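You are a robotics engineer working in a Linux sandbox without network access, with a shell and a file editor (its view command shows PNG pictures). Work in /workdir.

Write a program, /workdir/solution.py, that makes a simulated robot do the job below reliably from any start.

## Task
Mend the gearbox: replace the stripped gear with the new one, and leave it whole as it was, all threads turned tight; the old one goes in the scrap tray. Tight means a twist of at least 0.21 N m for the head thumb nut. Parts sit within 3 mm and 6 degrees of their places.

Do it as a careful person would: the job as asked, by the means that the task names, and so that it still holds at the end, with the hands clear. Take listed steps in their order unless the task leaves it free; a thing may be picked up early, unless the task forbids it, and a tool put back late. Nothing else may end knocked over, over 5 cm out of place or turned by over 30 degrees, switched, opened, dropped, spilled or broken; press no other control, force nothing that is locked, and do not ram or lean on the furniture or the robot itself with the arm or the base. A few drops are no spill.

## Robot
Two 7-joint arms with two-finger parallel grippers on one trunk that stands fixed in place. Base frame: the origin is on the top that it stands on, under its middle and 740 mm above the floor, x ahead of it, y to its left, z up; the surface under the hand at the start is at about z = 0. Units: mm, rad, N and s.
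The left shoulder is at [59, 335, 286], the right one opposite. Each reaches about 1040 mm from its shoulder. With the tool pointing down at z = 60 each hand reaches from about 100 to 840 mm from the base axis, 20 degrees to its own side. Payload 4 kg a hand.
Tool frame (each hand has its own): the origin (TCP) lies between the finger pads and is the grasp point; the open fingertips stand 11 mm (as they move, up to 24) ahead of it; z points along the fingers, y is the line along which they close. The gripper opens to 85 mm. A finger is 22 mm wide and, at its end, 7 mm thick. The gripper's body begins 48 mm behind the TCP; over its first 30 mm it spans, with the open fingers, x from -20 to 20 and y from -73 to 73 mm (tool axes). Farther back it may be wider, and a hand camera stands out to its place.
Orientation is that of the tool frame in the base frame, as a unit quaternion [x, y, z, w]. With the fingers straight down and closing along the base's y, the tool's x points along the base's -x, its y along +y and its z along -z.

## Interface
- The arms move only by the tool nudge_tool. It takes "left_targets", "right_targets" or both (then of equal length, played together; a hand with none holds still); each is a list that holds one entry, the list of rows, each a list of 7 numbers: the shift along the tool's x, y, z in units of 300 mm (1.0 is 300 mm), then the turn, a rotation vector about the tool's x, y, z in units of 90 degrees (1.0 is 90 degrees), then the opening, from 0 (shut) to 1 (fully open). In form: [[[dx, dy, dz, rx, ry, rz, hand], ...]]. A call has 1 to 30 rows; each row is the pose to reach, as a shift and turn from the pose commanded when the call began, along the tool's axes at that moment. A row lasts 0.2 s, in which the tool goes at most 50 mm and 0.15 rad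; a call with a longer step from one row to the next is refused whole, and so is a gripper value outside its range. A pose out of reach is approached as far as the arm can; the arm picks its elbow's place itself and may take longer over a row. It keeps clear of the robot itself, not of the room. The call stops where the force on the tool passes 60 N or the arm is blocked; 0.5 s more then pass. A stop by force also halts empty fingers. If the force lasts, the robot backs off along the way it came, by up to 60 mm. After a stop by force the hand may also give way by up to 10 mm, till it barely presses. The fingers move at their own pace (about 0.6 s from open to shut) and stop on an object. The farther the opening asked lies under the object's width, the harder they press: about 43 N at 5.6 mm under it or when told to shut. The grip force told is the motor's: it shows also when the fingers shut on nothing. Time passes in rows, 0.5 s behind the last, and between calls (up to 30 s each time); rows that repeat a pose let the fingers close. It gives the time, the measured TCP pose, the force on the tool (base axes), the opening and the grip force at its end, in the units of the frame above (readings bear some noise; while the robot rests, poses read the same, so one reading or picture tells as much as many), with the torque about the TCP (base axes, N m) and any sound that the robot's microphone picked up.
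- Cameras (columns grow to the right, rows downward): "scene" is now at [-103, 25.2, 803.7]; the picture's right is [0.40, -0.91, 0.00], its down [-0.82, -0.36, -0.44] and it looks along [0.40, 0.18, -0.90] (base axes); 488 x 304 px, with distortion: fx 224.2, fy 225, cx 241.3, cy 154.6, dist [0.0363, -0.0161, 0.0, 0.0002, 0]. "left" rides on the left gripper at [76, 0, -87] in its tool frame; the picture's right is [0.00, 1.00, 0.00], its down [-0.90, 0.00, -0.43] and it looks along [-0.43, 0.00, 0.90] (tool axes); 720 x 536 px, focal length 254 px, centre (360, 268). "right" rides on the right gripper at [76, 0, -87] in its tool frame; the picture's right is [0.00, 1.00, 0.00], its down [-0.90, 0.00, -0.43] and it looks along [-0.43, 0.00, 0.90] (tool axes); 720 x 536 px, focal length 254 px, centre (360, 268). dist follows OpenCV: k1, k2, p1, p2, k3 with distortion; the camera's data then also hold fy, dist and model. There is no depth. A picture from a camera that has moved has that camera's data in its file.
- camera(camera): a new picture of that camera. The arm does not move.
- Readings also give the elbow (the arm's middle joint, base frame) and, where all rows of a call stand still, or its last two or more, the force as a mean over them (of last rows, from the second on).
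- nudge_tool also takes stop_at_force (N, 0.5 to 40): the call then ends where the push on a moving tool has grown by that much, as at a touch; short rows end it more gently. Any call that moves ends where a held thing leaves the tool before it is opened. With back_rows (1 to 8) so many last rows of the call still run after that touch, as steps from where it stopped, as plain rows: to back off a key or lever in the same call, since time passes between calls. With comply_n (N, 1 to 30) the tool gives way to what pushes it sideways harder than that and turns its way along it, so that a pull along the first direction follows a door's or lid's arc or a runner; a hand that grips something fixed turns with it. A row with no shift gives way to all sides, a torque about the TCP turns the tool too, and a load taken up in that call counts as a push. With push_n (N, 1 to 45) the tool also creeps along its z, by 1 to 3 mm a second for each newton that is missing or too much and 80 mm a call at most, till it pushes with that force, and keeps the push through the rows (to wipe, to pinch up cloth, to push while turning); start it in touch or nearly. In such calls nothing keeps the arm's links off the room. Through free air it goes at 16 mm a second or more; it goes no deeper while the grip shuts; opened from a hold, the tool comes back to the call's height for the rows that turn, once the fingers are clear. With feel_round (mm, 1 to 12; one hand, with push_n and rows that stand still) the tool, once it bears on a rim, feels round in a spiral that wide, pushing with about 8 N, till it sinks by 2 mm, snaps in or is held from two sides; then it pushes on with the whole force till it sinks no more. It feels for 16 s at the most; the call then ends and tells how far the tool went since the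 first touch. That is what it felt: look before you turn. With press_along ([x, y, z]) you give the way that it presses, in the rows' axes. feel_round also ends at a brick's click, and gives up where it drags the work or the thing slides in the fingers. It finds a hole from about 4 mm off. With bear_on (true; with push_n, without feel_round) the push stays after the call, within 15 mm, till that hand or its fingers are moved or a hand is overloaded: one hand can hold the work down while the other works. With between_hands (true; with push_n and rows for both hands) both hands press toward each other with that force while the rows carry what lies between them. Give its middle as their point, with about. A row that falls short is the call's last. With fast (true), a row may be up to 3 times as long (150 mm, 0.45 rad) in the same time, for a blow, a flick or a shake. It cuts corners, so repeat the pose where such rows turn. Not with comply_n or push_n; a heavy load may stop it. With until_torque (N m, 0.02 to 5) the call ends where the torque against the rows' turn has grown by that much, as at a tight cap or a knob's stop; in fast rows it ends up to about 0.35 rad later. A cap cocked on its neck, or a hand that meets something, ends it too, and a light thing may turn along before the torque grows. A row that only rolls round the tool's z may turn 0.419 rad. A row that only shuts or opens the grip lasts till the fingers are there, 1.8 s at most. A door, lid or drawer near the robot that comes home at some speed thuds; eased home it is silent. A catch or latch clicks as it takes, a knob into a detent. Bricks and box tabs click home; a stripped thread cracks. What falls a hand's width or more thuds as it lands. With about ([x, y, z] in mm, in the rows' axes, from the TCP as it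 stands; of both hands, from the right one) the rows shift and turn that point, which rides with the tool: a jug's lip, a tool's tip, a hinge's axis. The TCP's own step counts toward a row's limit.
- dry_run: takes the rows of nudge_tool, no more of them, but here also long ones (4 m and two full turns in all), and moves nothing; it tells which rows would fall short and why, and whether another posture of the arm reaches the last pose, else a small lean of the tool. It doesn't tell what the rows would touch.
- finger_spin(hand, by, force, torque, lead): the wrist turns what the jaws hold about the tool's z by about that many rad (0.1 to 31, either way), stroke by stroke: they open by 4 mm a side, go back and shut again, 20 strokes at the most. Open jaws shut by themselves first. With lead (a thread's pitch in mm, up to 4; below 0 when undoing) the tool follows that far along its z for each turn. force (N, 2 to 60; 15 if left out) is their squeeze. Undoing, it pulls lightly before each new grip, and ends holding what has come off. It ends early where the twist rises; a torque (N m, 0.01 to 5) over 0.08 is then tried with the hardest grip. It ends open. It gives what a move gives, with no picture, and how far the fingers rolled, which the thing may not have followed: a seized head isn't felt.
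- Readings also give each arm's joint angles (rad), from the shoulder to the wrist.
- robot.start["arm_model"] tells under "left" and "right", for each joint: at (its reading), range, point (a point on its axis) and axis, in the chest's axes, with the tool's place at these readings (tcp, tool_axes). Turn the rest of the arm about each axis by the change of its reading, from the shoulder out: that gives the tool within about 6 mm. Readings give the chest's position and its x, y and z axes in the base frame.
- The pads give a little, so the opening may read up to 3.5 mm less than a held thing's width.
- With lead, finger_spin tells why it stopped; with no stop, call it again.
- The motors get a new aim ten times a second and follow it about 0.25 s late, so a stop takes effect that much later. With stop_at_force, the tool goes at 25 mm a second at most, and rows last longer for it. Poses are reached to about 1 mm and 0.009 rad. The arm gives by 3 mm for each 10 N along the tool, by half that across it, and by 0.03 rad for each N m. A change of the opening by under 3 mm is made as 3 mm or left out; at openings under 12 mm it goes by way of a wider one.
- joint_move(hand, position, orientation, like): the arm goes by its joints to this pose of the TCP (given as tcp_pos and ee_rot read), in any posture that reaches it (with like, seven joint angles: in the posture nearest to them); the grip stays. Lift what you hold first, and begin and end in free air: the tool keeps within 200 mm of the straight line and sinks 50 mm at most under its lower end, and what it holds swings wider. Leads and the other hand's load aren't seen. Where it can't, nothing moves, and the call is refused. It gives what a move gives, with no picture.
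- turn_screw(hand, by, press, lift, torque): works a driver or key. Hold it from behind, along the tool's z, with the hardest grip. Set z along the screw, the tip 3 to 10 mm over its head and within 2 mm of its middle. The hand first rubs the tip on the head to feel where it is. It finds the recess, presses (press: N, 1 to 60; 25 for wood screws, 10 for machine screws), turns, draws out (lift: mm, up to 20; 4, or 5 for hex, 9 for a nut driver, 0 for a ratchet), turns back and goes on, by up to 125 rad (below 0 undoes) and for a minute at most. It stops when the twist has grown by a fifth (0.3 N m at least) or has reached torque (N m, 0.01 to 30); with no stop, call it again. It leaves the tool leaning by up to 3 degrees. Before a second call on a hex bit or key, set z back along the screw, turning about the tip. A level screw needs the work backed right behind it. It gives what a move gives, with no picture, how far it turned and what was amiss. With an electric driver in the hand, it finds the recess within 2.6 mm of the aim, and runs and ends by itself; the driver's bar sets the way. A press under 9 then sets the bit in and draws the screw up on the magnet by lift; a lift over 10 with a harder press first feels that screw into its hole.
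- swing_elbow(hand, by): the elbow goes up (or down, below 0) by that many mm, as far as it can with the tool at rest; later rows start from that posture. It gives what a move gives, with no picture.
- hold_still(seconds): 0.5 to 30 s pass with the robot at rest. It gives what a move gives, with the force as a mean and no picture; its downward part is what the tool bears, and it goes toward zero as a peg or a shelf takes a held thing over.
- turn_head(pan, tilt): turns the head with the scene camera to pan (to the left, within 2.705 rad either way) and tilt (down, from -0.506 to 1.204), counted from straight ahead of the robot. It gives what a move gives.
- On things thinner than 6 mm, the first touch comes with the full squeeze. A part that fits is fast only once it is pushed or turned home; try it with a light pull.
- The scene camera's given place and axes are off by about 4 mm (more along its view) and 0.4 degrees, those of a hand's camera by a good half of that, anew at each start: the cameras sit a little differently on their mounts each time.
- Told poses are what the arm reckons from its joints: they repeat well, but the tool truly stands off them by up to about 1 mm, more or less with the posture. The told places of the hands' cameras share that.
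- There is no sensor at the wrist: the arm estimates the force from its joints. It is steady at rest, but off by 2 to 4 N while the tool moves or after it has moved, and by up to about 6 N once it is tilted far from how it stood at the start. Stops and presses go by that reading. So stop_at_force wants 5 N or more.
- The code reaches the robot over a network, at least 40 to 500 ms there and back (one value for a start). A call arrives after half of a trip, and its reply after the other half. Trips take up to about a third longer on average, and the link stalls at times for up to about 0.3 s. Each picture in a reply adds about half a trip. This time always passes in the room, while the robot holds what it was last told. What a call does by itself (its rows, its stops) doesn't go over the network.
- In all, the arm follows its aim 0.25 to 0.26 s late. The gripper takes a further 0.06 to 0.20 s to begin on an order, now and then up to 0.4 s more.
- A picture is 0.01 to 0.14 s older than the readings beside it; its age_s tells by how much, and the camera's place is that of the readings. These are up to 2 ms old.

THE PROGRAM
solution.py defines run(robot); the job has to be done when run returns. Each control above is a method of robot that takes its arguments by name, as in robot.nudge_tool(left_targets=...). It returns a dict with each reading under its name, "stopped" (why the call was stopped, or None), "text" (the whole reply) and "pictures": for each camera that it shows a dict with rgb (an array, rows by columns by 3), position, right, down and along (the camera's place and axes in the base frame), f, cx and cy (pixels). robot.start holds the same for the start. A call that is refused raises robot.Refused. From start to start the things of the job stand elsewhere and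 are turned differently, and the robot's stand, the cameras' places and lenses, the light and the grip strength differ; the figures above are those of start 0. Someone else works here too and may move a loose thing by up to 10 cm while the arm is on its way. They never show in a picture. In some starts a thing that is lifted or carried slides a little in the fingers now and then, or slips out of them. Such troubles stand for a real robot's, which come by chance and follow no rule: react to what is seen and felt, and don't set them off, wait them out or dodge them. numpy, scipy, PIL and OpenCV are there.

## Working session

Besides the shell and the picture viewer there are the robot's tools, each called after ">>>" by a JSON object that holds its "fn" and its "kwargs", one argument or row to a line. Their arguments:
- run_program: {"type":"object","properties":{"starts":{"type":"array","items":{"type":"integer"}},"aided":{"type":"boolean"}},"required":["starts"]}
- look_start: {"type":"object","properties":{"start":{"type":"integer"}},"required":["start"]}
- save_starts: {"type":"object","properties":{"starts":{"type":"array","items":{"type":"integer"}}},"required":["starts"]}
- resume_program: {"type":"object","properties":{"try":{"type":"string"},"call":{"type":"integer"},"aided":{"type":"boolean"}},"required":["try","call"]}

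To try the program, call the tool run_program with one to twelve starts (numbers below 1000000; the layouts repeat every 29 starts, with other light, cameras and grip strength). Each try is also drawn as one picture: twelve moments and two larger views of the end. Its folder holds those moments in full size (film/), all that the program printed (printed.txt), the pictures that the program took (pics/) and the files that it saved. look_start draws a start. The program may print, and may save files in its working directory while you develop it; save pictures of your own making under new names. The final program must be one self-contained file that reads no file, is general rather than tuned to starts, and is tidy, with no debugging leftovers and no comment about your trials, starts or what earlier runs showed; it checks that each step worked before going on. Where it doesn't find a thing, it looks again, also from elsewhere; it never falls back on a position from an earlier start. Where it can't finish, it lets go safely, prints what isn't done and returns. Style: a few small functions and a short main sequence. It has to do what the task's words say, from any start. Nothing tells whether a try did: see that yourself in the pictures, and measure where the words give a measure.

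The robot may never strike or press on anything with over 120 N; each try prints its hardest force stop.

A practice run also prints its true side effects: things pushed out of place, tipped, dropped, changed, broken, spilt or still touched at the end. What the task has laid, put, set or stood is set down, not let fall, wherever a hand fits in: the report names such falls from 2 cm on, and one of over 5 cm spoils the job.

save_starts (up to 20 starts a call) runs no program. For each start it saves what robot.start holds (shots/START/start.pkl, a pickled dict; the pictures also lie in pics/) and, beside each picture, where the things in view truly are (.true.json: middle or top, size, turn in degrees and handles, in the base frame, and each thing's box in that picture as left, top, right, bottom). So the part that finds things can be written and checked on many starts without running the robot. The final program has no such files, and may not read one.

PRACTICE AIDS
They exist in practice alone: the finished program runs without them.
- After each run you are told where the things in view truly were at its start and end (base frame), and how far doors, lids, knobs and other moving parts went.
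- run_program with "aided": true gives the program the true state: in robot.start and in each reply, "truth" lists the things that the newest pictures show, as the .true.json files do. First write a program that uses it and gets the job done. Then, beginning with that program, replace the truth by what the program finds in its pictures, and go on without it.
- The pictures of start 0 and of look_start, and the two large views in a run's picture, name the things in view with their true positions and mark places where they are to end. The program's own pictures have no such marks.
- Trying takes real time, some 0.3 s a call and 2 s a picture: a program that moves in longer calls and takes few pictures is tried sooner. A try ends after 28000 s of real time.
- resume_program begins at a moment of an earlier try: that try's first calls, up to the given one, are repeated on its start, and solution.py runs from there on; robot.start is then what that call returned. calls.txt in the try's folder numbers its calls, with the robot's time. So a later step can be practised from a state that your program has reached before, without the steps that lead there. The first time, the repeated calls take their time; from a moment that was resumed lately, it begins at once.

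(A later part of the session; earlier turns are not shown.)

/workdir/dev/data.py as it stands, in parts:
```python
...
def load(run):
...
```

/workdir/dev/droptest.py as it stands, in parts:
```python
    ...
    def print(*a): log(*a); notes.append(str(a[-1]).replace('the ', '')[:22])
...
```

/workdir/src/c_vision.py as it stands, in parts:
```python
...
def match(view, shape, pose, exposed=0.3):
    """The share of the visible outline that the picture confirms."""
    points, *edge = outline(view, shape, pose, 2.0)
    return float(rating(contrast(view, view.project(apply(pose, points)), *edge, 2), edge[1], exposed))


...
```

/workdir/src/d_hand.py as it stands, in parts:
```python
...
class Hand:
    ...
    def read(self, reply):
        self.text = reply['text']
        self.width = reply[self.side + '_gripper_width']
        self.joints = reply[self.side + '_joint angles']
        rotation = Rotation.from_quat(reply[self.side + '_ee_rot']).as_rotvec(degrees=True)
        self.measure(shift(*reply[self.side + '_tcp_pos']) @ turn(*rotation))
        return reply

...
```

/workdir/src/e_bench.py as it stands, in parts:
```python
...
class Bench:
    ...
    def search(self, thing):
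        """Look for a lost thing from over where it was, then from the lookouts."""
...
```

>>> {"fn": "run_program", "kwargs": {
  "starts": [82,83,84,85,86,87,88,89],
  "aided": true
}}

```text
start 82: the program ran to its end; ended at 957 s after 421 calls; force stops 0; side effects: none; picture: runs/027_start82/film.png
truly, at the start (base frame, mm): new gear middle [396.0, 221.0, 12.0], turned -137.0 degrees; bearing block middle [315.0, -90.0, 62.0], turned -90.0 degrees; swash plate middle [310.0, -90.0, 91.0], turned -90.0 degrees; rotor head middle [315.0, -90.0, 115.0], turned -90.0 degrees; head thumb nut middle [315.0, -90.0, 136.0], turned -90.0 degrees; stripped gear middle [315.0, -90.0, 44.0], turned -90.0 degrees; scrap tray top [219.0, 294.0, 4.0], turned -102.0 degrees; tail rotor middle [620.0, 124.0, 541.0], turned to -0.0 degrees (shut 0.0, open 360.0); leaflet middle [585.0, 52.0, 133.0], turned -92.0 degrees; scrap tray middle [219.0, 294.0, 13.0], turned -102.0 degrees
truly, at the end (base frame, mm): new gear middle [156.0, -49.0, 12.0], turned 144.0 degrees; bearing block middle [120.0, -180.0, 6.0], turned -120.0 degrees; shaft collar middle [264.0, -301.0, 7.0], turned -112.0 degrees; swash plate middle [340.0, -264.0, 9.0], turned 112.0 degrees; rotor head middle [199.0, -209.0, 15.0], turned -119.0 degrees; head thumb nut middle [263.0, -240.0, 7.0], turned -144.0 degrees; stripped gear middle [433.0, -288.0, 12.0], turned -139.0 degrees; scrap tray top [219.0, 294.0, 4.0], turned -102.0 degrees; blue tool box lid middle [623.0, -445.0, 270.0], turned to -0.0 degrees (shut 0.0, open 100.0); scrap tray middle [219.0, 294.0, 13.0], turned -102.0 degrees; folded orange t-shirt middle [320.0, -473.0, 31.0], turned -89.0 degrees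; folded orange t-shirt middle [328.0, -468.0, 10.0], turned -91.0 degrees; blue tool box middle [631.0, -448.0, 115.0], turned 65.0 degrees
truly, parts that move: tail rotor turns from 0 (shut) to 360 (open) degrees: -0 at the start, -0 to -0 on the way, -0 at the end; blue tool box lid turns from 0 (shut) to 100 (open) degrees: -0 at the start, -0 to -0 on the way, -0 at the end
thumb nut [-102 -146    7] t0 OK 0 48s
rotor hea [ 148 -103   15] t90 OK 0 120s
swash pla [-181   -1    9] t180 OK 0 115s
shaft col [-222   62    7] t0 OK 0 46s
bearing b [-117   86    6] t180 OK 180 61s
stripped  [-65 -68  40] t0 OK 0 50s
new gear [ -14 -125   20] t12 OK 0 69s

start 83: the program ran to its end; ended at 2066 s after 734 calls; force stops 0; side effects: helicopter was pushed out of place; picture: runs/027_start83/film.png
truly, at the start (base frame, mm): new gear middle [213.0, 75.0, 12.0], turned 130.0 degrees; bearing block middle [265.0, -90.0, 62.0], turned -90.0 degrees; swash plate middle [260.0, -90.0, 91.0], turned -90.0 degrees; rotor head middle [265.0, -90.0, 115.0], turned -90.0 degrees; head thumb nut middle [265.0, -90.0, 136.0], turned -90.0 degrees; stripped gear middle [265.0, -90.0, 44.0], turned -90.0 degrees; scrap tray top [288.0, 347.0, 4.0], turned -92.0 degrees; leaflet middle [502.0, -23.0, 133.0], turned -81.0 degrees; tail rotor middle [570.0, 124.0, 541.0], turned to -0.0 degrees (shut 0.0, open 360.0); blue tool box lid middle [573.0, -445.0, 270.0], turned to -0.0 degrees (shut 0.0, open 100.0); blue tool box middle [581.0, -448.0, 115.0], turned 65.0 degrees; scrap tray middle [288.0, 347.0, 13.0], turned -92.0 degrees
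truly, at the end (base frame, mm): new gear middle [35.0, -144.0, 12.0], turned 133.0 degrees; bearing block middle [118.0, -181.0, 6.0], turned -120.0 degrees; shaft collar middle [251.0, -300.0, 7.0], turned -115.0 degrees; swash plate middle [219.0, -242.0, 9.0], turned 61.0 degrees; rotor head middle [-40.0, -165.0, 15.0], turned 91.0 degrees; head thumb nut middle [209.0, -127.0, 23.0], turned 57.0 degrees; stripped gear middle [323.0, -252.0, 12.0], turned 44.0 degrees; scrap tray top [288.0, 347.0, 4.0], turned -92.0 degrees; blue tool box lid middle [573.0, -445.0, 270.0], turned to -0.0 degrees (shut 0.0, open 100.0); folded orange t-shirt middle [270.0, -473.0, 31.0], turned -89.0 degrees; folded orange t-shirt middle [278.0, -468.0, 10.0], turned -91.0 degrees; blue tool box middle [581.0, -448.0, 115.0], turned 65.0 degrees; open day tray middle [55.0, -560.0, 13.0], turned -90.0 degrees
truly, parts that move: tail rotor turns from 0 (shut) to 360 (open) degrees: -0 at the start, -16.4 to 7.6 on the way, -4 at the end; blue tool box lid turns from 0 (shut) to 100 (open) degrees: -0 at the start, -0 to -0 on the way, -0 at the end
thumb nut [-56 -37  23] t90 FAIL 90 213s fingers cannot get at 
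rotor hea [-49 101  15] t90 FAIL 0 1046s rotor head is not to b
swash pla [-194   -4    9] t0 OK 0 65s
shaft col [-124 -123    7] t180 OK 180 68s
bearing b [-114 -110    6] t0 OK 0 69s
stripped  [-59  92  25] t21 OK 0 76s
new gear [-32 103  25] t21 OK 0 77s

start 84: the program ran to its end; ended at 1832 s after 871 calls; force stops 0; side effects: helicopter was pushed out of place; picture: runs/027_start84/film.png
truly, at the start (base frame, mm): new gear middle [212.0, 100.0, 12.0], turned -27.0 degrees; bearing block middle [265.0, -140.0, 62.0], turned -90.0 degrees; swash plate middle [260.0, -140.0, 91.0], turned -90.0 degrees; rotor head middle [265.0, -140.0, 115.0], turned -90.0 degrees; head thumb nut middle [265.0, -140.0, 136.0], turned -90.0 degrees; stripped gear middle [265.0, -140.0, 44.0], turned -90.0 degrees; scrap tray top [251.0, 310.0, 4.0], turned -86.0 degrees; tail rotor middle [570.0, 75.0, 541.0], turned to -0.0 degrees (shut 0.0, open 360.0); leaflet middle [498.0, -43.0, 133.0], turned -90.0 degrees; blue tool box lid middle [573.0, -495.0, 270.0], turned to -0.0 degrees (shut 0.0, open 100.0); blue tool box middle [581.0, -498.0, 115.0], turned 65.0 degrees
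truly, at the end (base frame, mm): new gear middle [120.0, -207.0, 32.0], turned 179.0 degrees; bearing block middle [106.0, -193.0, 13.0], turned -157.0 degrees; shaft collar middle [216.0, -363.0, 7.0], turned 166.0 degrees; swash plate middle [205.0, -296.0, 9.0], turned -90.0 degrees; rotor head middle [70.0, -243.0, 17.0], turned -163.0 degrees; head thumb nut middle [38.0, -215.0, 7.0], turned -12.0 degrees; stripped gear middle [316.0, -308.0, 12.0], turned 115.0 degrees; scrap tray top [251.0, 310.0, 4.0], turned -86.0 degrees; blue tool box lid middle [573.0, -495.0, 270.0], turned to -0.0 degrees (shut 0.0, open 100.0); scrap tray middle [251.0, 310.0, 13.0], turned -86.0 degrees; tail rotor middle [596.0, 212.0, 545.0], turned to 17.4 degrees (shut 0.0, open 360.0); leaflet middle [499.0, -43.0, 133.0], turned -90.0 degrees; folded orange t-shirt middle [270.0, -523.0, 31.0], turned -89.0 degrees; blue tool box middle [581.0, -498.0, 115.0], turned 65.0 degrees; folded orange t-shirt middle [279.0, -518.0, 10.0], turned -91.0 degrees
truly, parts that move: tail rotor turns from 0 (shut) to 360 (open) degrees: -0 at the start, -0 to 17.8 on the way, 17.4 at the end; blue tool box lid turns from 0 (shut) to 100 (open) degrees: -0 at the start, -0 to -0 on the way, -0 at the end
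thumb nut [-226  -75    7] t180 FAIL 180 254s fingers cannot get at 
rotor hea [-136  -24   15] t90 FAIL 0 371s stopped in row 19 (lef fingers cannot get at 
swash pla [ -33 -187    9] t0 OK 0 58s
shaft col [  86 -202    7] t0 OK 0 63s
bearing b [  -3 -183   12] t14 FAIL 6 329s fingers missed bearing something is under bea fingers met something 
stripped  [-153  226   12] t0 OK 0 53s
new gear [ -28 -193   15] t160 FAIL 9 260s something is under new

start 85: the program ran to its end; ended at 1130 s after 517 calls; force stops 0; side effects: none; picture: runs/027_start85/film.png
truly, at the start (base frame, mm): new gear middle [251.0, 88.0, 12.0], turned -119.0 degrees; bearing block middle [315.0, -90.0, 62.0], turned -90.0 degrees; swash plate middle [310.0, -90.0, 91.0], turned -90.0 degrees; rotor head middle [315.0, -90.0, 115.0], turned -90.0 degrees; head thumb nut middle [315.0, -90.0, 136.0], turned -90.0 degrees; stripped gear middle [315.0, -90.0, 44.0], turned -90.0 degrees; scrap tray top [234.0, 291.0, 4.0], turned 158.0 degrees; leaflet middle [554.0, 105.0, 133.0], turned -82.0 degrees; blue tool box lid middle [623.0, -445.0, 270.0], turned to -0.0 degrees (shut 0.0, open 100.0); scrap tray middle [234.0, 291.0, 13.0], turned 158.0 degrees; blue tool box middle [631.0, -448.0, 115.0], turned 65.0 degrees
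truly, at the end (base frame, mm): new gear middle [169.0, -36.0, 12.0], turned 158.0 degrees; bearing block middle [132.0, -168.0, 6.0], turned -120.0 degrees; shaft collar middle [201.0, -169.0, 10.0], turned -119.0 degrees; swash plate middle [343.0, -240.0, 9.0], turned -113.0 degrees; rotor head middle [204.0, -204.0, 15.0], turned -114.0 degrees; head thumb nut middle [264.0, -240.0, 7.0], turned 88.0 degrees; stripped gear middle [433.0, -287.0, 12.0], turned -69.0 degrees; scrap tray top [234.0, 291.0, 4.0], turned 158.0 degrees; blue tool box lid middle [623.0, -445.0, 270.0], turned to -0.0 degrees (shut 0.0, open 100.0); scrap tray middle [234.0, 291.0, 13.0], turned 158.0 degrees; leaflet middle [554.0, 105.0, 133.0], turned -82.0 degrees; folded orange t-shirt middle [320.0, -473.0, 31.0], turned -89.0 degrees; folded orange t-shirt middle [328.0, -468.0, 10.0], turned -91.0 degrees; blue tool box middle [631.0, -448.0, 115.0], turned 65.0 degrees
truly, parts that move: blue tool box lid turns from 0 (shut) to 100 (open) degrees: -0 at the start, -0 to -0 on the way, -0 at the end
thumb nut [-116 -103    7] t0 OK 0 50s
rotor hea [-119  -92   15] t180 OK 0 185s
swash pla [-147   11    9] t0 OK 0 103s swash plate slipped ou
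shaft col [-113  -79   10] t90 FAIL 90 158s fingers cannot get at 
bearing b [-114    1    6] t0 OK 0 56s
stripped  [-79  17  17] t8 OK 0 91s fingers missed strippe
new gear [  14 -122   23] t17 OK 0 71s

start 86: the program ran to its end; ended at 1806 s after 788 calls; force stops 0; side effects: none; picture: runs/027_start86/film.png
truly, at the start (base frame, mm): new gear middle [293.0, 164.0, 12.0], turned 117.0 degrees; bearing block middle [315.0, -90.0, 62.0], turned -90.0 degrees; swash plate middle [310.0, -90.0, 91.0], turned -90.0 degrees; rotor head middle [315.0, -90.0, 115.0], turned -90.0 degrees; head thumb nut middle [315.0, -90.0, 136.0], turned -90.0 degrees; stripped gear middle [315.0, -90.0, 44.0], turned -90.0 degrees; scrap tray top [347.0, 352.0, 4.0], turned -86.0 degrees; tail rotor middle [620.0, 124.0, 541.0], turned to -0.0 degrees (shut 0.0, open 360.0); scrap tray middle [347.0, 352.0, 13.0], turned -86.0 degrees; leaflet middle [516.0, 8.0, 133.0], turned -82.0 degrees; blue tool box lid middle [623.0, -445.0, 270.0], turned to -0.0 degrees (shut 0.0, open 100.0)
truly, at the end (base frame, mm): new gear middle [432.0, -289.0, 12.0], turned -34.0 degrees; bearing block middle [134.0, -63.0, 6.0], turned -96.0 degrees; shaft collar middle [335.0, -253.0, 7.0], turned -150.0 degrees; swash plate middle [233.0, -301.0, 9.0], turned 90.0 degrees; rotor head middle [121.0, -160.0, 15.0], turned 123.0 degrees; head thumb nut middle [264.0, -239.0, 7.0], turned -12.0 degrees; stripped gear middle [181.0, -204.0, 23.0], turned 38.0 degrees; folded orange t-shirt middle [328.0, -468.0, 10.0], turned -91.0 degrees; folded orange t-shirt middle [320.0, -473.0, 31.0], turned -89.0 degrees; blue tool box middle [631.0, -448.0, 115.0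], turned 65.0 degrees; leaflet middle [521.0, 8.0, 133.0], turned -81.0 degrees; blue tool box lid middle [623.0, -445.0, 270.0], turned to -0.0 degrees (shut 0.0, open 100.0); open day tray middle [105.0, -560.0, 13.0], turned -90.0 degrees
truly, parts that move: tail rotor turns from 0 (shut) to 360 (open) degrees: -0 at the start, -0.4 to -0 on the way, -0.4 at the end; blue tool box lid turns from 0 (shut) to 100 (open) degrees: -0 at the start, -0 to -0 on the way, -0 at the end
thumb nut [-99  -7   7] t180 OK 180 54s
rotor hea [-97  40  15] t180 FAIL 90 431s fingers cannot get at 
swash pla [  10 -105    9] t0 OK 0 68s
shaft col [-127 -103    7] t0 OK 0 164s fingers met something 
bearing b [-180   27    6] t0 FAIL 0 215s fingers cannot get at 
stripped  [-119   62   12] t0 FAIL 9 341s something is under str stripped gear slipped 
new gear [-109  135   12] t0 OK 0 57s

start 87: the program ran to its end; ended at 2030 s after 785 calls; force stops 0; side effects: none; picture: runs/027_start87/film.png
truly, at the start (base frame, mm): new gear middle [142.0, -9.0, 12.0], turned 178.0 degrees; bearing block middle [315.0, -90.0, 62.0], turned -90.0 degrees; swash plate middle [310.0, -90.0, 91.0], turned -90.0 degrees; rotor head middle [315.0, -90.0, 115.0], turned -90.0 degrees; head thumb nut middle [315.0, -90.0, 136.0], turned -90.0 degrees; stripped gear middle [315.0, -90.0, 44.0], turned -90.0 degrees; scrap tray top [265.0, 282.0, 4.0], turned 164.0 degrees; blue tool box lid middle [623.0, -445.0, 270.0], turned to -0.0 degrees (shut 0.0, open 100.0); leaflet middle [548.0, -24.0, 133.0], turned -90.0 degrees; blue tool box middle [631.0, -448.0, 115.0], turned 65.0 degrees; scrap tray middle [265.0, 282.0, 13.0], turned 164.0 degrees; folded orange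 t-shirt middle [320.0, -473.0, 31.0], turned -89.0 degrees; folded orange t-shirt middle [328.0, -468.0, 10.0], turned -91.0 degrees
truly, at the end (base frame, mm): new gear middle [181.0, -146.0, 35.0], turned 142.0 degrees; bearing block middle [342.0, -198.0, 6.0], turned 180.0 degrees; shaft collar middle [278.0, -301.0, 7.0], turned -159.0 degrees; swash plate middle [190.0, -266.0, 9.0], turned -67.0 degrees; rotor head middle [159.0, -159.0, 15.0], turned -77.0 degrees; head thumb nut middle [264.0, -241.0, 7.0], turned -84.0 degrees; stripped gear middle [365.0, -253.0, 18.0], turned 92.0 degrees; scrap tray top [265.0, 282.0, 4.0], turned 164.0 degrees; scrap tray middle [265.0, 282.0, 13.0], turned 164.0 degrees; blue tool box lid middle [623.0, -445.0, 270.0], turned to -0.0 degrees (shut 0.0, open 100.0); folded orange t-shirt middle [320.0, -473.0, 31.0], turned -89.0 degrees; leaflet middle [548.0, -24.0, 133.0], turned -90.0 degrees; folded orange t-shirt middle [328.0, -468.0, 10.0], turned -91.0 degrees; blue tool box middle [631.0, -448.0, 115.0], turned 65.0 degrees
truly, parts that move: blue tool box lid turns from 0 (shut) to 100 (open) degrees: -0 at the start, -0 to -0 on the way, -0 at the end
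thumb nut [-120   80   11] t16 OK 180 133s thumb nut slipped out 
rotor hea [-159  -68   15] t90 FAIL 90 268s fingers cannot get at 
swash pla [ -70 -203    9] t0 OK 0 69s
shaft col [-73 129  10] t90 OK 0 121s
bearing b [  26 -107    6] t0 FAIL 0 268s fingers cannot get at 
stripped  [-97 -57  12] t180 OK 9 203s fingers met something 
new gear [ -14 -107   24] t0 FAIL 1 450s fingers met something  something is under new new gear slipped out o

start 88: the program ran to its end; ended at 1178 s after 519 calls; force stops 0; side effects: none; picture: runs/027_start88/film.png
truly, at the start (base frame, mm): new gear middle [116.0, 78.0, 12.0], turned -72.0 degrees; bearing block middle [265.0, -140.0, 62.0], turned -90.0 degrees; swash plate middle [260.0, -140.0, 91.0], turned -90.0 degrees; rotor head middle [265.0, -140.0, 115.0], turned -90.0 degrees; head thumb nut middle [265.0, -140.0, 136.0], turned -90.0 degrees; stripped gear middle [265.0, -140.0, 44.0], turned -90.0 degrees; scrap tray top [221.0, 270.0, 4.0], turned -95.0 degrees; blue tool box lid middle [573.0, -495.0, 270.0], turned to -0.0 degrees (shut 0.0, open 100.0); blue tool box middle [581.0, -498.0, 115.0], turned 65.0 degrees; leaflet middle [503.0, -84.0, 133.0], turned -82.0 degrees; folded orange t-shirt middle [270.0, -523.0, 31.0], turned -89.0 degrees; folded orange t-shirt middle [279.0, -518.0, 10.0], turned -91.0 degrees; scrap tray middle [221.0, 270.0, 13.0], turned -95.0 degrees
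truly, at the end (base frame, mm): new gear middle [119.0, -87.0, 12.0], turned 68.0 degrees; bearing block middle [107.0, -195.0, 6.0], turned -150.0 degrees; shaft collar middle [251.0, -350.0, 7.0], turned -8.0 degrees; swash plate middle [213.0, -286.0, 9.0], turned -158.0 degrees; rotor head middle [156.0, -336.0, 15.0], turned 73.0 degrees; head thumb nut middle [268.0, -239.0, 7.0], turned 141.0 degrees; stripped gear middle [323.0, -302.0, 12.0], turned -113.0 degrees; scrap tray top [221.0, 270.0, 4.0], turned -95.0 degrees; blue tool box lid middle [573.0, -495.0, 270.0], turned to -0.0 degrees (shut 0.0, open 100.0); scrap tray middle [221.0, 270.0, 13.0], turned -95.0 degrees; leaflet middle [512.0, -81.0, 133.0], turned -84.0 degrees; folded orange t-shirt middle [270.0, -523.0, 31.0], turned -89.0 degrees; blue tool box middle [581.0, -498.0, 115.0], turned 65.0 degrees; folded orange t-shirt middle [279.0, -518.0, 10.0], turned -91.0 degrees
truly, parts that move: blue tool box lid turns from 0 (shut) to 100 (open) degrees: -0 at the start, -0 to -0 on the way, -0 at the end
thumb nut [  3 -99   7] t0 FAIL 0 171s fingers cannot get at 
rotor hea [-214   37   15] t0 FAIL 0 253s something is under rot fingers cannot get at 
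swash pla [  36 -177    9] t0 OK 0 58s
shaft col [  17 -131   10] t90 OK 0 87s
bearing b [-173  -63    6] t0 OK 0 62s
stripped  [-78  -4  22] t3 OK 0 52s
new gear [-140    8   18] t10 OK 0 70s

start 89: the program ran to its end; ended at 1910 s after 763 calls; force stops 0; side effects: helicopter was pushed out of place; picture: runs/027_start89/film.png
truly, at the start (base frame, mm): new gear middle [193.0, 65.0, 12.0], turned 178.0 degrees; bearing block middle [315.0, -90.0, 62.0], turned -90.0 degrees; swash plate middle [310.0, -90.0, 91.0], turned -90.0 degrees; rotor head middle [315.0, -90.0, 115.0], turned -90.0 degrees; head thumb nut middle [315.0, -90.0, 136.0], turned -90.0 degrees; stripped gear middle [315.0, -90.0, 44.0], turned -90.0 degrees; scrap tray top [253.0, 325.0, 4.0], turned -127.0 degrees; leaflet middle [516.0, 22.0, 133.0], turned -77.0 degrees; tail rotor middle [620.0, 125.0, 541.0], turned to -0.0 degrees (shut 0.0, open 360.0); scrap tray middle [253.0, 325.0, 13.0], turned -127.0 degrees; blue tool box lid middle [623.0, -445.0, 270.0], turned to -0.0 degrees (shut 0.0, open 100.0)
truly, at the end (base frame, mm): new gear middle [430.0, -275.0, 18.0], turned -69.0 degrees; bearing block middle [345.0, -282.0, 6.0], turned -142.0 degrees; shaft collar middle [261.0, -299.0, 7.0], turned -113.0 degrees; swash plate middle [333.0, -235.0, 9.0], turned -139.0 degrees; rotor head middle [64.0, -82.0, 15.0], turned -100.0 degrees; head thumb nut middle [263.0, -239.0, 7.0], turned -159.0 degrees; stripped gear middle [180.0, -215.0, 12.0], turned 162.0 degrees; scrap tray top [253.0, 325.0, 4.0], turned -127.0 degrees; blue tool box lid middle [623.0, -445.0, 270.0], turned to -0.0 degrees (shut 0.0, open 100.0); scrap tray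 middle [253.0, 325.0, 13.0], turned -127.0 degrees; tail rotor middle [624.0, 234.0, 540.0], turned to -10.5 degrees (shut 0.0, open 360.0); folded orange t-shirt middle [320.0, -473.0, 31.0], turned -89.0 degrees; folded orange t-shirt middle [328.0, -468.0, 10.0], turned -91.0 degrees; leaflet middle [611.0, 36.0, 133.0], turned -53.0 degrees; blue tool box middle [631.0, -448.0, 115.0], turned 65.0 degrees
truly, parts that move: tail rotor turns from 0 (shut) to 360 (open) degrees: -0 at the start, -10.5 to -0 on the way, -10.5 at the end; blue tool box lid turns from 0 (shut) to 100 (open) degrees: -0 at the start, -0 to -0 on the way, -0 at the end
thumb nut [  66 -201   15] t90 OK 0 370s fingers cannot get at  something is under thu fingers missed thumb n
rotor hea [-252    6   15] t0 FAIL 0 255s fingers cannot get at 
swash pla [ -14 -184    9] t0 OK 0 63s
shaft col [-104   48    7] t0 OK 0 57s
bearing b [  29 -192   11] t20 FAIL 20 255s fingers cannot get at 
stripped  [  53 -130   15] t163 OK 0 122s
new gear [-146   44   12] t0 FAIL 10 270s something is under new stopped in row 1 (left
```

```bash
cd /workdir; cat > dev/arm.py <<'EOF'
import pickle,re,numpy as np,sys
from scipy.spatial.transform import Rotation as R
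AM=pickle.load(open('/workdir/shots/0/start.pkl','rb'))['arm_model']['left']
def fk(q):
    T=np.eye(4); T[2,3]=286; pts=[]
    for a,at,p,ax in zip(q,AM['at'],AM['point'],AM['axis']):
        pts.append((T@np.r_[p,1])[:3]); M=np.eye(4); M[:3,:3]=R.from_rotvec(np.array(ax)*(a-at)).as_matrix(); M[:3,3]=p-M[:3,:3]@p; T=T@M
    pts.append((T@np.r_[AM['tcp'],1])[:3]); return np.array(pts)
def rows(run):
    for l in open(f'/workdir/runs/{run}/verbose.txt'):
        m=re.match(r'\s*([\d.]+)\s+\. l \[(.*?)\] h(-?\d+) p(-?\d+) w(\S+) F \[(.*?)\] q \[(.*?)\](.*)',l)
        if m: yield float(m[1]),np.array(m[2].split(),float),int(m[3]),int(m[4]),np.array(m[7].split(),float),m[6],m[8]
if __name__=='__main__':
    np.set_printoptions(precision=0,suppress=True,linewidth=200)
    for run in sys.argv[1:]:
        rs=[(fk(r[4]),r) for r in rows(run)]; rs.sort(key=lambda x:-x[0][3][0]); seen=[]
        for P,r in rs:
            if all(abs(r[0]-t)>20 for t in seen):
                seen.append(r[0]); print(run,r[0],'tcp',r[1],'h',r[2],'p',r[3],'elbow',P[3],'wrist',P[5],np.array2string(r[4],precision=1),r[6][:60])
                if len(seen)>=3: break
EOF
python3 dev/arm.py 027_start83 027_start84 027_start89 027_start86 027_start87 027_start82 022_start5*  2>&1 | head -40; ls runs | grep 022 | head -3; python3 -c "
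import pickle;print(pickle.load(open('/workdir/shots/0/start.pkl','rb'))['arm_model']['left'])"
```

```text
027_start83 1787.1 tcp [ 169. -208.  106.] h 112 p 59 elbow [423. 185. 443.] wrist [397. -54. 240.] [ 0.4  1.2 -0.8  1.6 -0.4  0.8  0.8]  
027_start83 271.6 tcp [ 241. -118.  179.] h 120 p 51 elbow [406. 268. 518.] wrist [449.   4. 353.] [ 0.2  1.  -0.9  1.6 -0.2  1.   0.3]  
027_start83 539.9 tcp [316.  12.  90.] h 0 p 30 elbow [406. 268. 518.] wrist [449.   4. 353.] [ 0.2  1.  -0.9  1.6  0.4  1.2  2. ]  
027_start84 617.8 tcp [ 118. -189.   74.] h -29 p 60 elbow [423. 185. 443.] wrist [248.  55. 215.] [ 0.4  1.2 -0.8  2.2  0.8 -0.4  2.2]  
027_start84 426.3 tcp [305. -41. 130.] h -28 p 61 elbow [416. 490. 444.] wrist [352. 233. 274.] [-0.4  1.2 -1.1  2.3  1.  -0.1  2.7]  
027_start84 374.2 tcp [377. -33.  90.] h 30 p 30 elbow [375. 239. 550.] wrist [524.  59. 339.] [ 0.3  0.9 -0.4  1.5 -0.2  1.   2.1]  
027_start89 1621.2 tcp [188. -49.  94.] h 95 p 58 elbow [427. 263. 481.] wrist [441.  28. 273.] [ 0.2  1.1 -0.8  1.7 -0.2  1.   1. ]  
027_start89 1064.9 tcp [301. -38. 139.] h 135 p 71 elbow [413. 336. 516.] wrist [504. 211. 242.] [ 0.   1.  -0.4  1.8 -0.9  1.1  1.2]  
027_start89 1599.1 tcp [371.  79.  90.] h 15 p 30 elbow [409. 373. 518.] wrist [516. 115. 375.] [-0.1  1.  -1.   1.6  0.4  1.2  2. ]  
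027_start86 557.9 tcp [ 161. -153.   45.] h -30 p 60 elbow [467. 256. 363.] wrist [267.  75. 202.] [ 0.2  1.4 -1.   2.2  0.7 -0.2  2.5]  
027_start86 414.5 tcp [224. -36.  26.] h 70 p 60 elbow [458. 462. 321.] wrist [326. 211. 185.] [-0.3  1.5 -1.   2.3 -0.3 -0.1  2.2]  
027_start86 1111.0 tcp [280. -80. 185.] h 105 p 64 elbow [399. 232. 516.] wrist [535.  28. 319.] [ 0.3  1.  -0.5  1.4 -0.5  1.5  1. ]  
027_start87 933.1 tcp [ 109. -114.   62.] h 30 p 60 elbow [467. 256. 363.] wrist [344.  22. 193.] [ 0.2  1.4 -1.   1.9  0.   0.5  1.8]  
027_start87 1014.4 tcp [ 342. -162.  116.] h -20 p 50 elbow [464. 340. 404.] wrist [506.  36. 336.] [ 0.   1.3 -1.3  1.5  0.4  0.8  2.3]  
027_start87 1511.5 tcp [ 104. -183.   33.] h 30 p 50 elbow [406. 149. 443.] wrist [307. -52. 223.] [ 0.5  1.2 -0.8  1.8 -0.3  0.5  2. ]  
027_start82 571.8 tcp [135. -84.  23.] h 64 p 60 elbow [481. 338. 279.] wrist [246. 156. 177.] [-0.   1.6 -1.   2.4 -0.1 -0.5  1.9]  
027_start82 524.3 tcp [ 239. -101.  120.] h -16 p 48 elbow [432. 339. 482.] wrist [360.  71. 336.] [-0.   1.1 -1.2  2.   0.3  0.4  2.2]  
027_start82 778.8 tcp [197.   2.  27.] h 71 p 30 elbow [410. 303. 518.] wrist [245. 167. 287.] [ 0.1  1.  -0.9  2.5 -0.7 -0.3  1.9]  
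Traceback (most recent call last):
  File "/workdir/dev/arm.py", line 16, in <module>
    rs=[(fk(r[4]),r) for r in rows(run)]; rs.sort(key=lambda x:-x[0][3][0]); seen=[]
                              ~~~~^^^^^
  File "/workdir/dev/arm.py", line 10, in rows
    for l in open(f'/workdir/runs/{run}/verbose.txt'):
             ~~~~^^^^^^^^^^^^^^^^^^^^^^^^^^^^^^^^^^^^
FileNotFoundError: [Errno 2] No such file or directory: '/workdir/runs/022_start5*/verbose.txt'
022_start29
022_start30
022_start31
{'at': [-0.17017, 0.24766, -0.69639, 1.55823, 0.1604, 1.39207, 2.60281], 'range': [[-3.05433, 3.05433], [-2.19911, 2.19911], [-3.05433, 3.05433], [0.03491, 2.53073], [-3.05433, 3.05433], [-2.04204, 2.04204], [-3.05433, 3.05433]], 'point': [[60.0, 330.0, -128.3], [59.1, 335.3, 0.0], [108.8, 350.3, 204.0], [156.6, 353.6, 409.0], [329.5, 242.7, 373.3], [418.9, 189.0, 354.7], [419.1, 188.7, 187.2]], 'axis': [[0.0, 0.0, -1.0], [-0.1694, 0.9855, 0.0], [0.2416, 0.0415, 0.9695], [0.4829, 0.8614, -0.1572], [0.8446, -0.5056, -0.1759], [0.5136, 0.858, 0.0], [0.0017, -0.001, -1.0]], 'slides': [False, False, False, False, False, False, False], 'tcp': [419.4, 188.5, 45.2], 'tool_axes': [[-1.0, 0.0005, -0.0017], [0.0005, 1.0, -0.001], [0.0017, -0.001, -1.0]]}
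```

View /workdir/runs/027_start89/film.png

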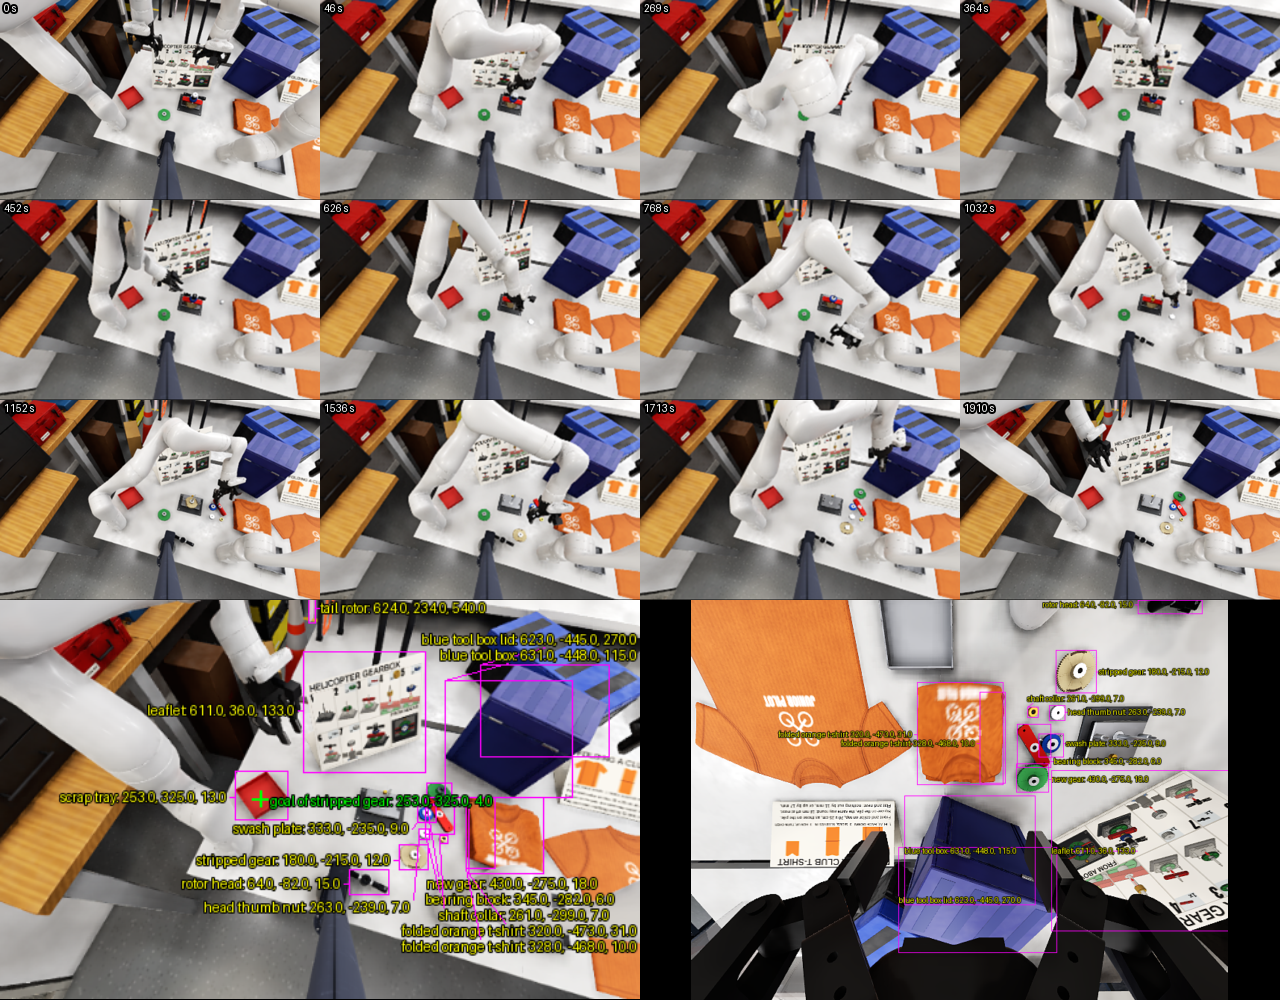

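```bash
cd /workdir; cat > /tmp/a2.py <<'EOF'
import sys,glob; sys.path.insert(0,'/workdir/dev')
from arm import *
np.set_printoptions(precision=0,suppress=True,linewidth=200)
for run in sorted(glob.glob('/workdir/runs/027_*'))+sorted(glob.glob('/workdir/runs/022_*'))[:3]:
    run=run.split('/')[-1]; txt=open(f'/workdir/runs/{run}/verbose.txt').read()
    m=re.search(r'box \[\s*(\S+)\s+(\S+)',txt); bx,by=float(m[1]),float(m[2])
    rs=[]
    for r in rows(run):
        w=r[1]+310*np.array([np.sin(np.radians(r[3]))*np.cos(np.radians(r[2])),np.sin(np.radians(r[3]))*np.sin(np.radians(r[2])),np.cos(np.radians(r[3]))])
        P=fk(r[4]); rs.append((P[5],r))
    rs.sort(key=lambda x:-x[0][0]); seen=[]; out=[]
    for w,r in rs:
        if all(abs(r[0]-t)>30 for t in seen):
            seen.append(r[0]); out.append(f"{r[0]:.0f}s {w-[bx,by,0]}")
            if len(seen)>=5: break
    print(run,round(bx),*out)
EOF
python3 /tmp/a2.py; grep -h "Setback\|DROPPED\|RESULT" runs/027_start8[3-9]/verbose.txt | cut -c1-150 | awk '{k=$2$3$4$5$6$7; if(k!=p)print; p=k}' | head -120
```

```text
027_start82 314 592s [262. -24. 271.] 729s [230.  -6. 332.] 415s [225.  89. 369.] 876s [175. 475. 316.] 838s [173.  79. 426.]
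027_start83 265 702s [284. 371. 605.] 887s [284. 371. 605.] 1370s [284. 371. 605.] 1500s [284. 371. 605.] 1030s [275. 343. 613.]
027_start84 265 374s [259. 200. 339.] 314s [242. 176. 351.] 416s [236. 125. 352.] 1080s [187. -14. 362.] 486s [183. 102. 372.]
027_start85 314 414s [182. -31. 229.] 1056s [178.  -8. 438.] 967s [172.  79. 426.] 726s [131.  66. 414.] 803s [131.  66. 414.]
027_start86 314 1118s [222. 122. 452.] 430s [214. -25. 254.] 932s [184.  15. 402.] 832s [163.  29. 423.] 1774s [150. 149. 340.]
027_start87 316 1024s [212. 132. 480.] 898s [191. 131. 383.] 766s [140. -26. 402.] 1194s [128.  82. 354.] 1055s [128.  82. 354.]
027_start88 265 473s [212. 192. 410.] 1059s [148. 129. 439.] 848s [146. -34. 568.] 759s [140.  92. 287.] 713s [126. 169. 407.]
027_start89 316 377s [282.  50. 412.] 411s [248. 144. 542.] 674s [248.  76. 275.] 1758s [208. -23. 383.] 1599s [200. 203. 375.]
022_start29 315 472s [ 80. 430. 358.] 7s [ 43. 419. 605.] 290s [ 43. 419. 605.] 836s [ 42. 419. 605.] 636s [ 29.  -3. 477.]
022_start30 265 439s [102. 480. 323.] 285s [ 94. 469. 605.] 788s [ 92. 499. 605.] 8s [ 91. 499. 605.] 327s [ 52.  -3. 330.]
022_start31 315 381s [115.  27. 323.] 512s [ 91.   8. 330.] 441s [ 80. 431. 358.] 284s [ 44. 420. 605.] 802s [ 44. 420. 605.]
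 273.1 DROPPED thumb nut [-56 -37  23] t90
 310.5 Setback: the fingers cannot get at the thumb nut
 486.1 RESULT thumb nut False [-56 -37  23] t90
 516.5 DROPPED rotor head [-49 101  15] t90
 768.6 Setback: the rotor head is not to be seen
1562.5 RESULT rotor head False [-305  -75   15] t0
1605.0 DROPPED swash plate [-194   -4    9] t0
1670.0 RESULT swash plate True [ -46 -152    9] t0
1696.7 DROPPED shaft collar [-124 -123    7] t180
1764.6 RESULT shaft collar True [ -14 -210    7] t180
1788.6 DROPPED bearing block [-114 -110    6] t0
1858.0 RESULT bearing block True [-147  -91    6] t0
1884.0 DROPPED stripped gear [-59  92  25] t21
1960.3 RESULT stripped gear True [  58 -162   12] t0
1987.5 DROPPED new gear [-32 103  25] t21
2064.6 RESULT new gear True [-230  -54   12] t0
 266.2 DROPPED thumb nut [-226  -75    7] t180
 333.2 Setback: the fingers cannot get at the thumb nut
 519.9 RESULT thumb nut False [-226  -75    7] t180
 548.4 DROPPED rotor head [-136  -24   15] t90
 662.7 Setback: stopped in row 19 (left hand): the arm was blocked; the commanded pose is now the measured one
 736.7 Setback: the fingers cannot get at the rotor head
 919.3 RESULT rotor head False [-184  -92   15] t0
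 955.8 DROPPED swash plate [ -33 -187    9] t0
1014.0 RESULT swash plate True [ -54 -149    9] t0
1037.0 DROPPED shaft collar [  86 -202    7] t0
1100.3 RESULT shaft collar True [ -49 -222    7] t0
1122.9 DROPPED bearing block [  -3 -183   12] t14
1182.4 Setback: the fingers missed the bearing block
1244.4 Setback: something is under the bearing block
1301.3 Setback: the fingers met something on the way to the bearing block
1352.6 Setback: something is under the bearing block
1407.8 Setback: the fingers met something on the way to the bearing block
1452.2 RESULT bearing block False [-159  -52   13] t6
1484.5 DROPPED stripped gear [-153  226   12] t0
1537.2 RESULT stripped gear True [  47 -162   12] t0
1559.2 DROPPED new gear [ -28 -193   15] t160
1648.5 Setback: something is under the new gear
1819.6 RESULT new gear False [-145  -66   32] t9
 273.5 DROPPED thumb nut [-116 -103    7] t0
 323.9 RESULT thumb nut True [ -50 -150    7] t0
 343.2 DROPPED rotor head [-119  -92   15] t180
 527.8 RESULT rotor head True [-110 -114   15] t0
 547.8 DROPPED swash plate [-147   11    9] t0
 596.5 Setback: the swash plate slipped out of the fingers
 650.7 RESULT swash plate True [  29 -149    9] t0
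 674.7 DROPPED shaft collar [-113  -79   10] t90
 702.6 Setback: the fingers cannot get at the shaft collar
 833.0 RESULT shaft collar False [-113  -79   10] t90
 865.9 DROPPED bearing block [-114    1    6] t0
 922.4 RESULT bearing block True [-182  -78    6] t0
 946.1 DROPPED stripped gear [-79  17  17] t8
 983.3 Setback: the fingers missed the stripped gear
1036.7 RESULT stripped gear True [ 119 -197   12] t0
1058.7 DROPPED new gear [  14 -122   23] t17
1129.7 RESULT new gear True [-145   54   12] t0
 285.8 DROPPED thumb nut [-99  -7   7] t180
 340.1 RESULT thumb nut True [ -50 -150    7] t180
 360.3 DROPPED rotor head [-97  40  15] t180
 578.1 Setback: the fingers cannot get at the rotor head
 791.6 RESULT rotor head False [-191  -64   15] t90
 833.8 DROPPED swash plate [  10 -105    9] t0
 901.4 RESULT swash plate True [ -81 -211    9] t0
 926.6 DROPPED shaft collar [-127 -103    7] t0
 964.9 Setback: the fingers met something on the way to the shaft collar
1090.6 RESULT shaft collar True [  21 -163    7] t0
1112.5 DROPPED bearing block [-180   27    6] t0
1142.1 Setback: the fingers cannot get at the bearing block
1327.8 RESULT bearing block False [-180   27    6] t0
1373.3 DROPPED stripped gear [-119   62   12] t0
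1419.5 Setback: something is under the stripped gear
1638.4 Setback: the stripped gear slipped out of the fingers
1714.4 Setback: something is under the stripped gear
1714.4 RESULT stripped gear False [-133 -114   29] t9
1748.4 DROPPED new gear [-109  135   12] t0
1805.2 RESULT new gear True [ 118 -199   12] t0
 294.0 DROPPED thumb nut [-120   80   11] t16
 344.2 Setback: the thumb nut slipped out of the fingers
 426.7 RESULT thumb nut True [ -50 -150    7] t180
 451.8 DROPPED rotor head [-159  -68   15] t90
 489.1 Setback: the fingers cannot get at the rotor head
 720.2 RESULT rotor head False [-159  -68   15] t90
 768.1 DROPPED swash plate [ -70 -203    9] t0
 836.8 RESULT swash plate True [-126 -175    9] t0
 866.4 DROPPED shaft collar [-73 129  10] t90
 987.4 RESULT shaft collar True [ -38 -210    7] t0
1016.2 DROPPED bearing block [  26 -107    6] t0
1055.0 Setback: the fingers cannot get at the bearing block
1284.7 RESULT bearing block False [  26 -107    6] t0
1336.5 DROPPED stripped gear [-97 -57  12] t180
1385.7 Setback: the fingers met something on the way to the stripped gear
1539.2 RESULT stripped gear True [  47 -161   18] t9
1563.2 DROPPED new gear [ -14 -107   24] t0
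1611.4 Setback: the fingers met something on the way to the new gear
1665.4 Setback: something is under the new gear
1941.4 Setback: the new gear slipped out of the fingers
2013.0 Setback: something is under the new gear
2013.0 RESULT new gear False [-145  -66   41] t1
 266.5 DROPPED thumb nut [  3 -99   7] t0
 298.2 Setback: the fingers cannot get at the thumb nut
 437.4 RESULT thumb nut False [  3 -99   7] t0
 467.3 DROPPED rotor head [-214   37   15] t0
 532.9 Setback: something is under the rotor head
 594.8 Setback: the fingers cannot get at the rotor head
 719.9 RESULT rotor head False [-108 -196   15] t0
 760.6 DROPPED swash plate [  36 -177    9] t0
 819.1 RESULT swash plate True [ -52 -146    9] t0
 841.9 DROPPED shaft collar [  17 -131   10] t90
 929.3 RESULT shaft collar True [ -14 -210    7] t0
 950.9 DROPPED bearing block [-173  -63    6] t0
1012.6 RESULT bearing block True [-158  -55    6] t0
1035.3 DROPPED stripped gear [-78  -4  22] t3
1087.0 RESULT stripped gear True [  58 -162   12] t0
1107.4 DROPPED new gear [-140    8   18] t10
1177.2 RESULT new gear True [-146   53   12] t0
 283.6 DROPPED thumb nut [  66 -201   15] t90
 405.4 Setback: the fingers cannot get at the thumb nut
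 565.9 Setback: something is under the thumb nut
 598.6 Setback: the fingers missed the thumb nut
 653.6 RESULT thumb nut True [ -53 -151    7] t0
```

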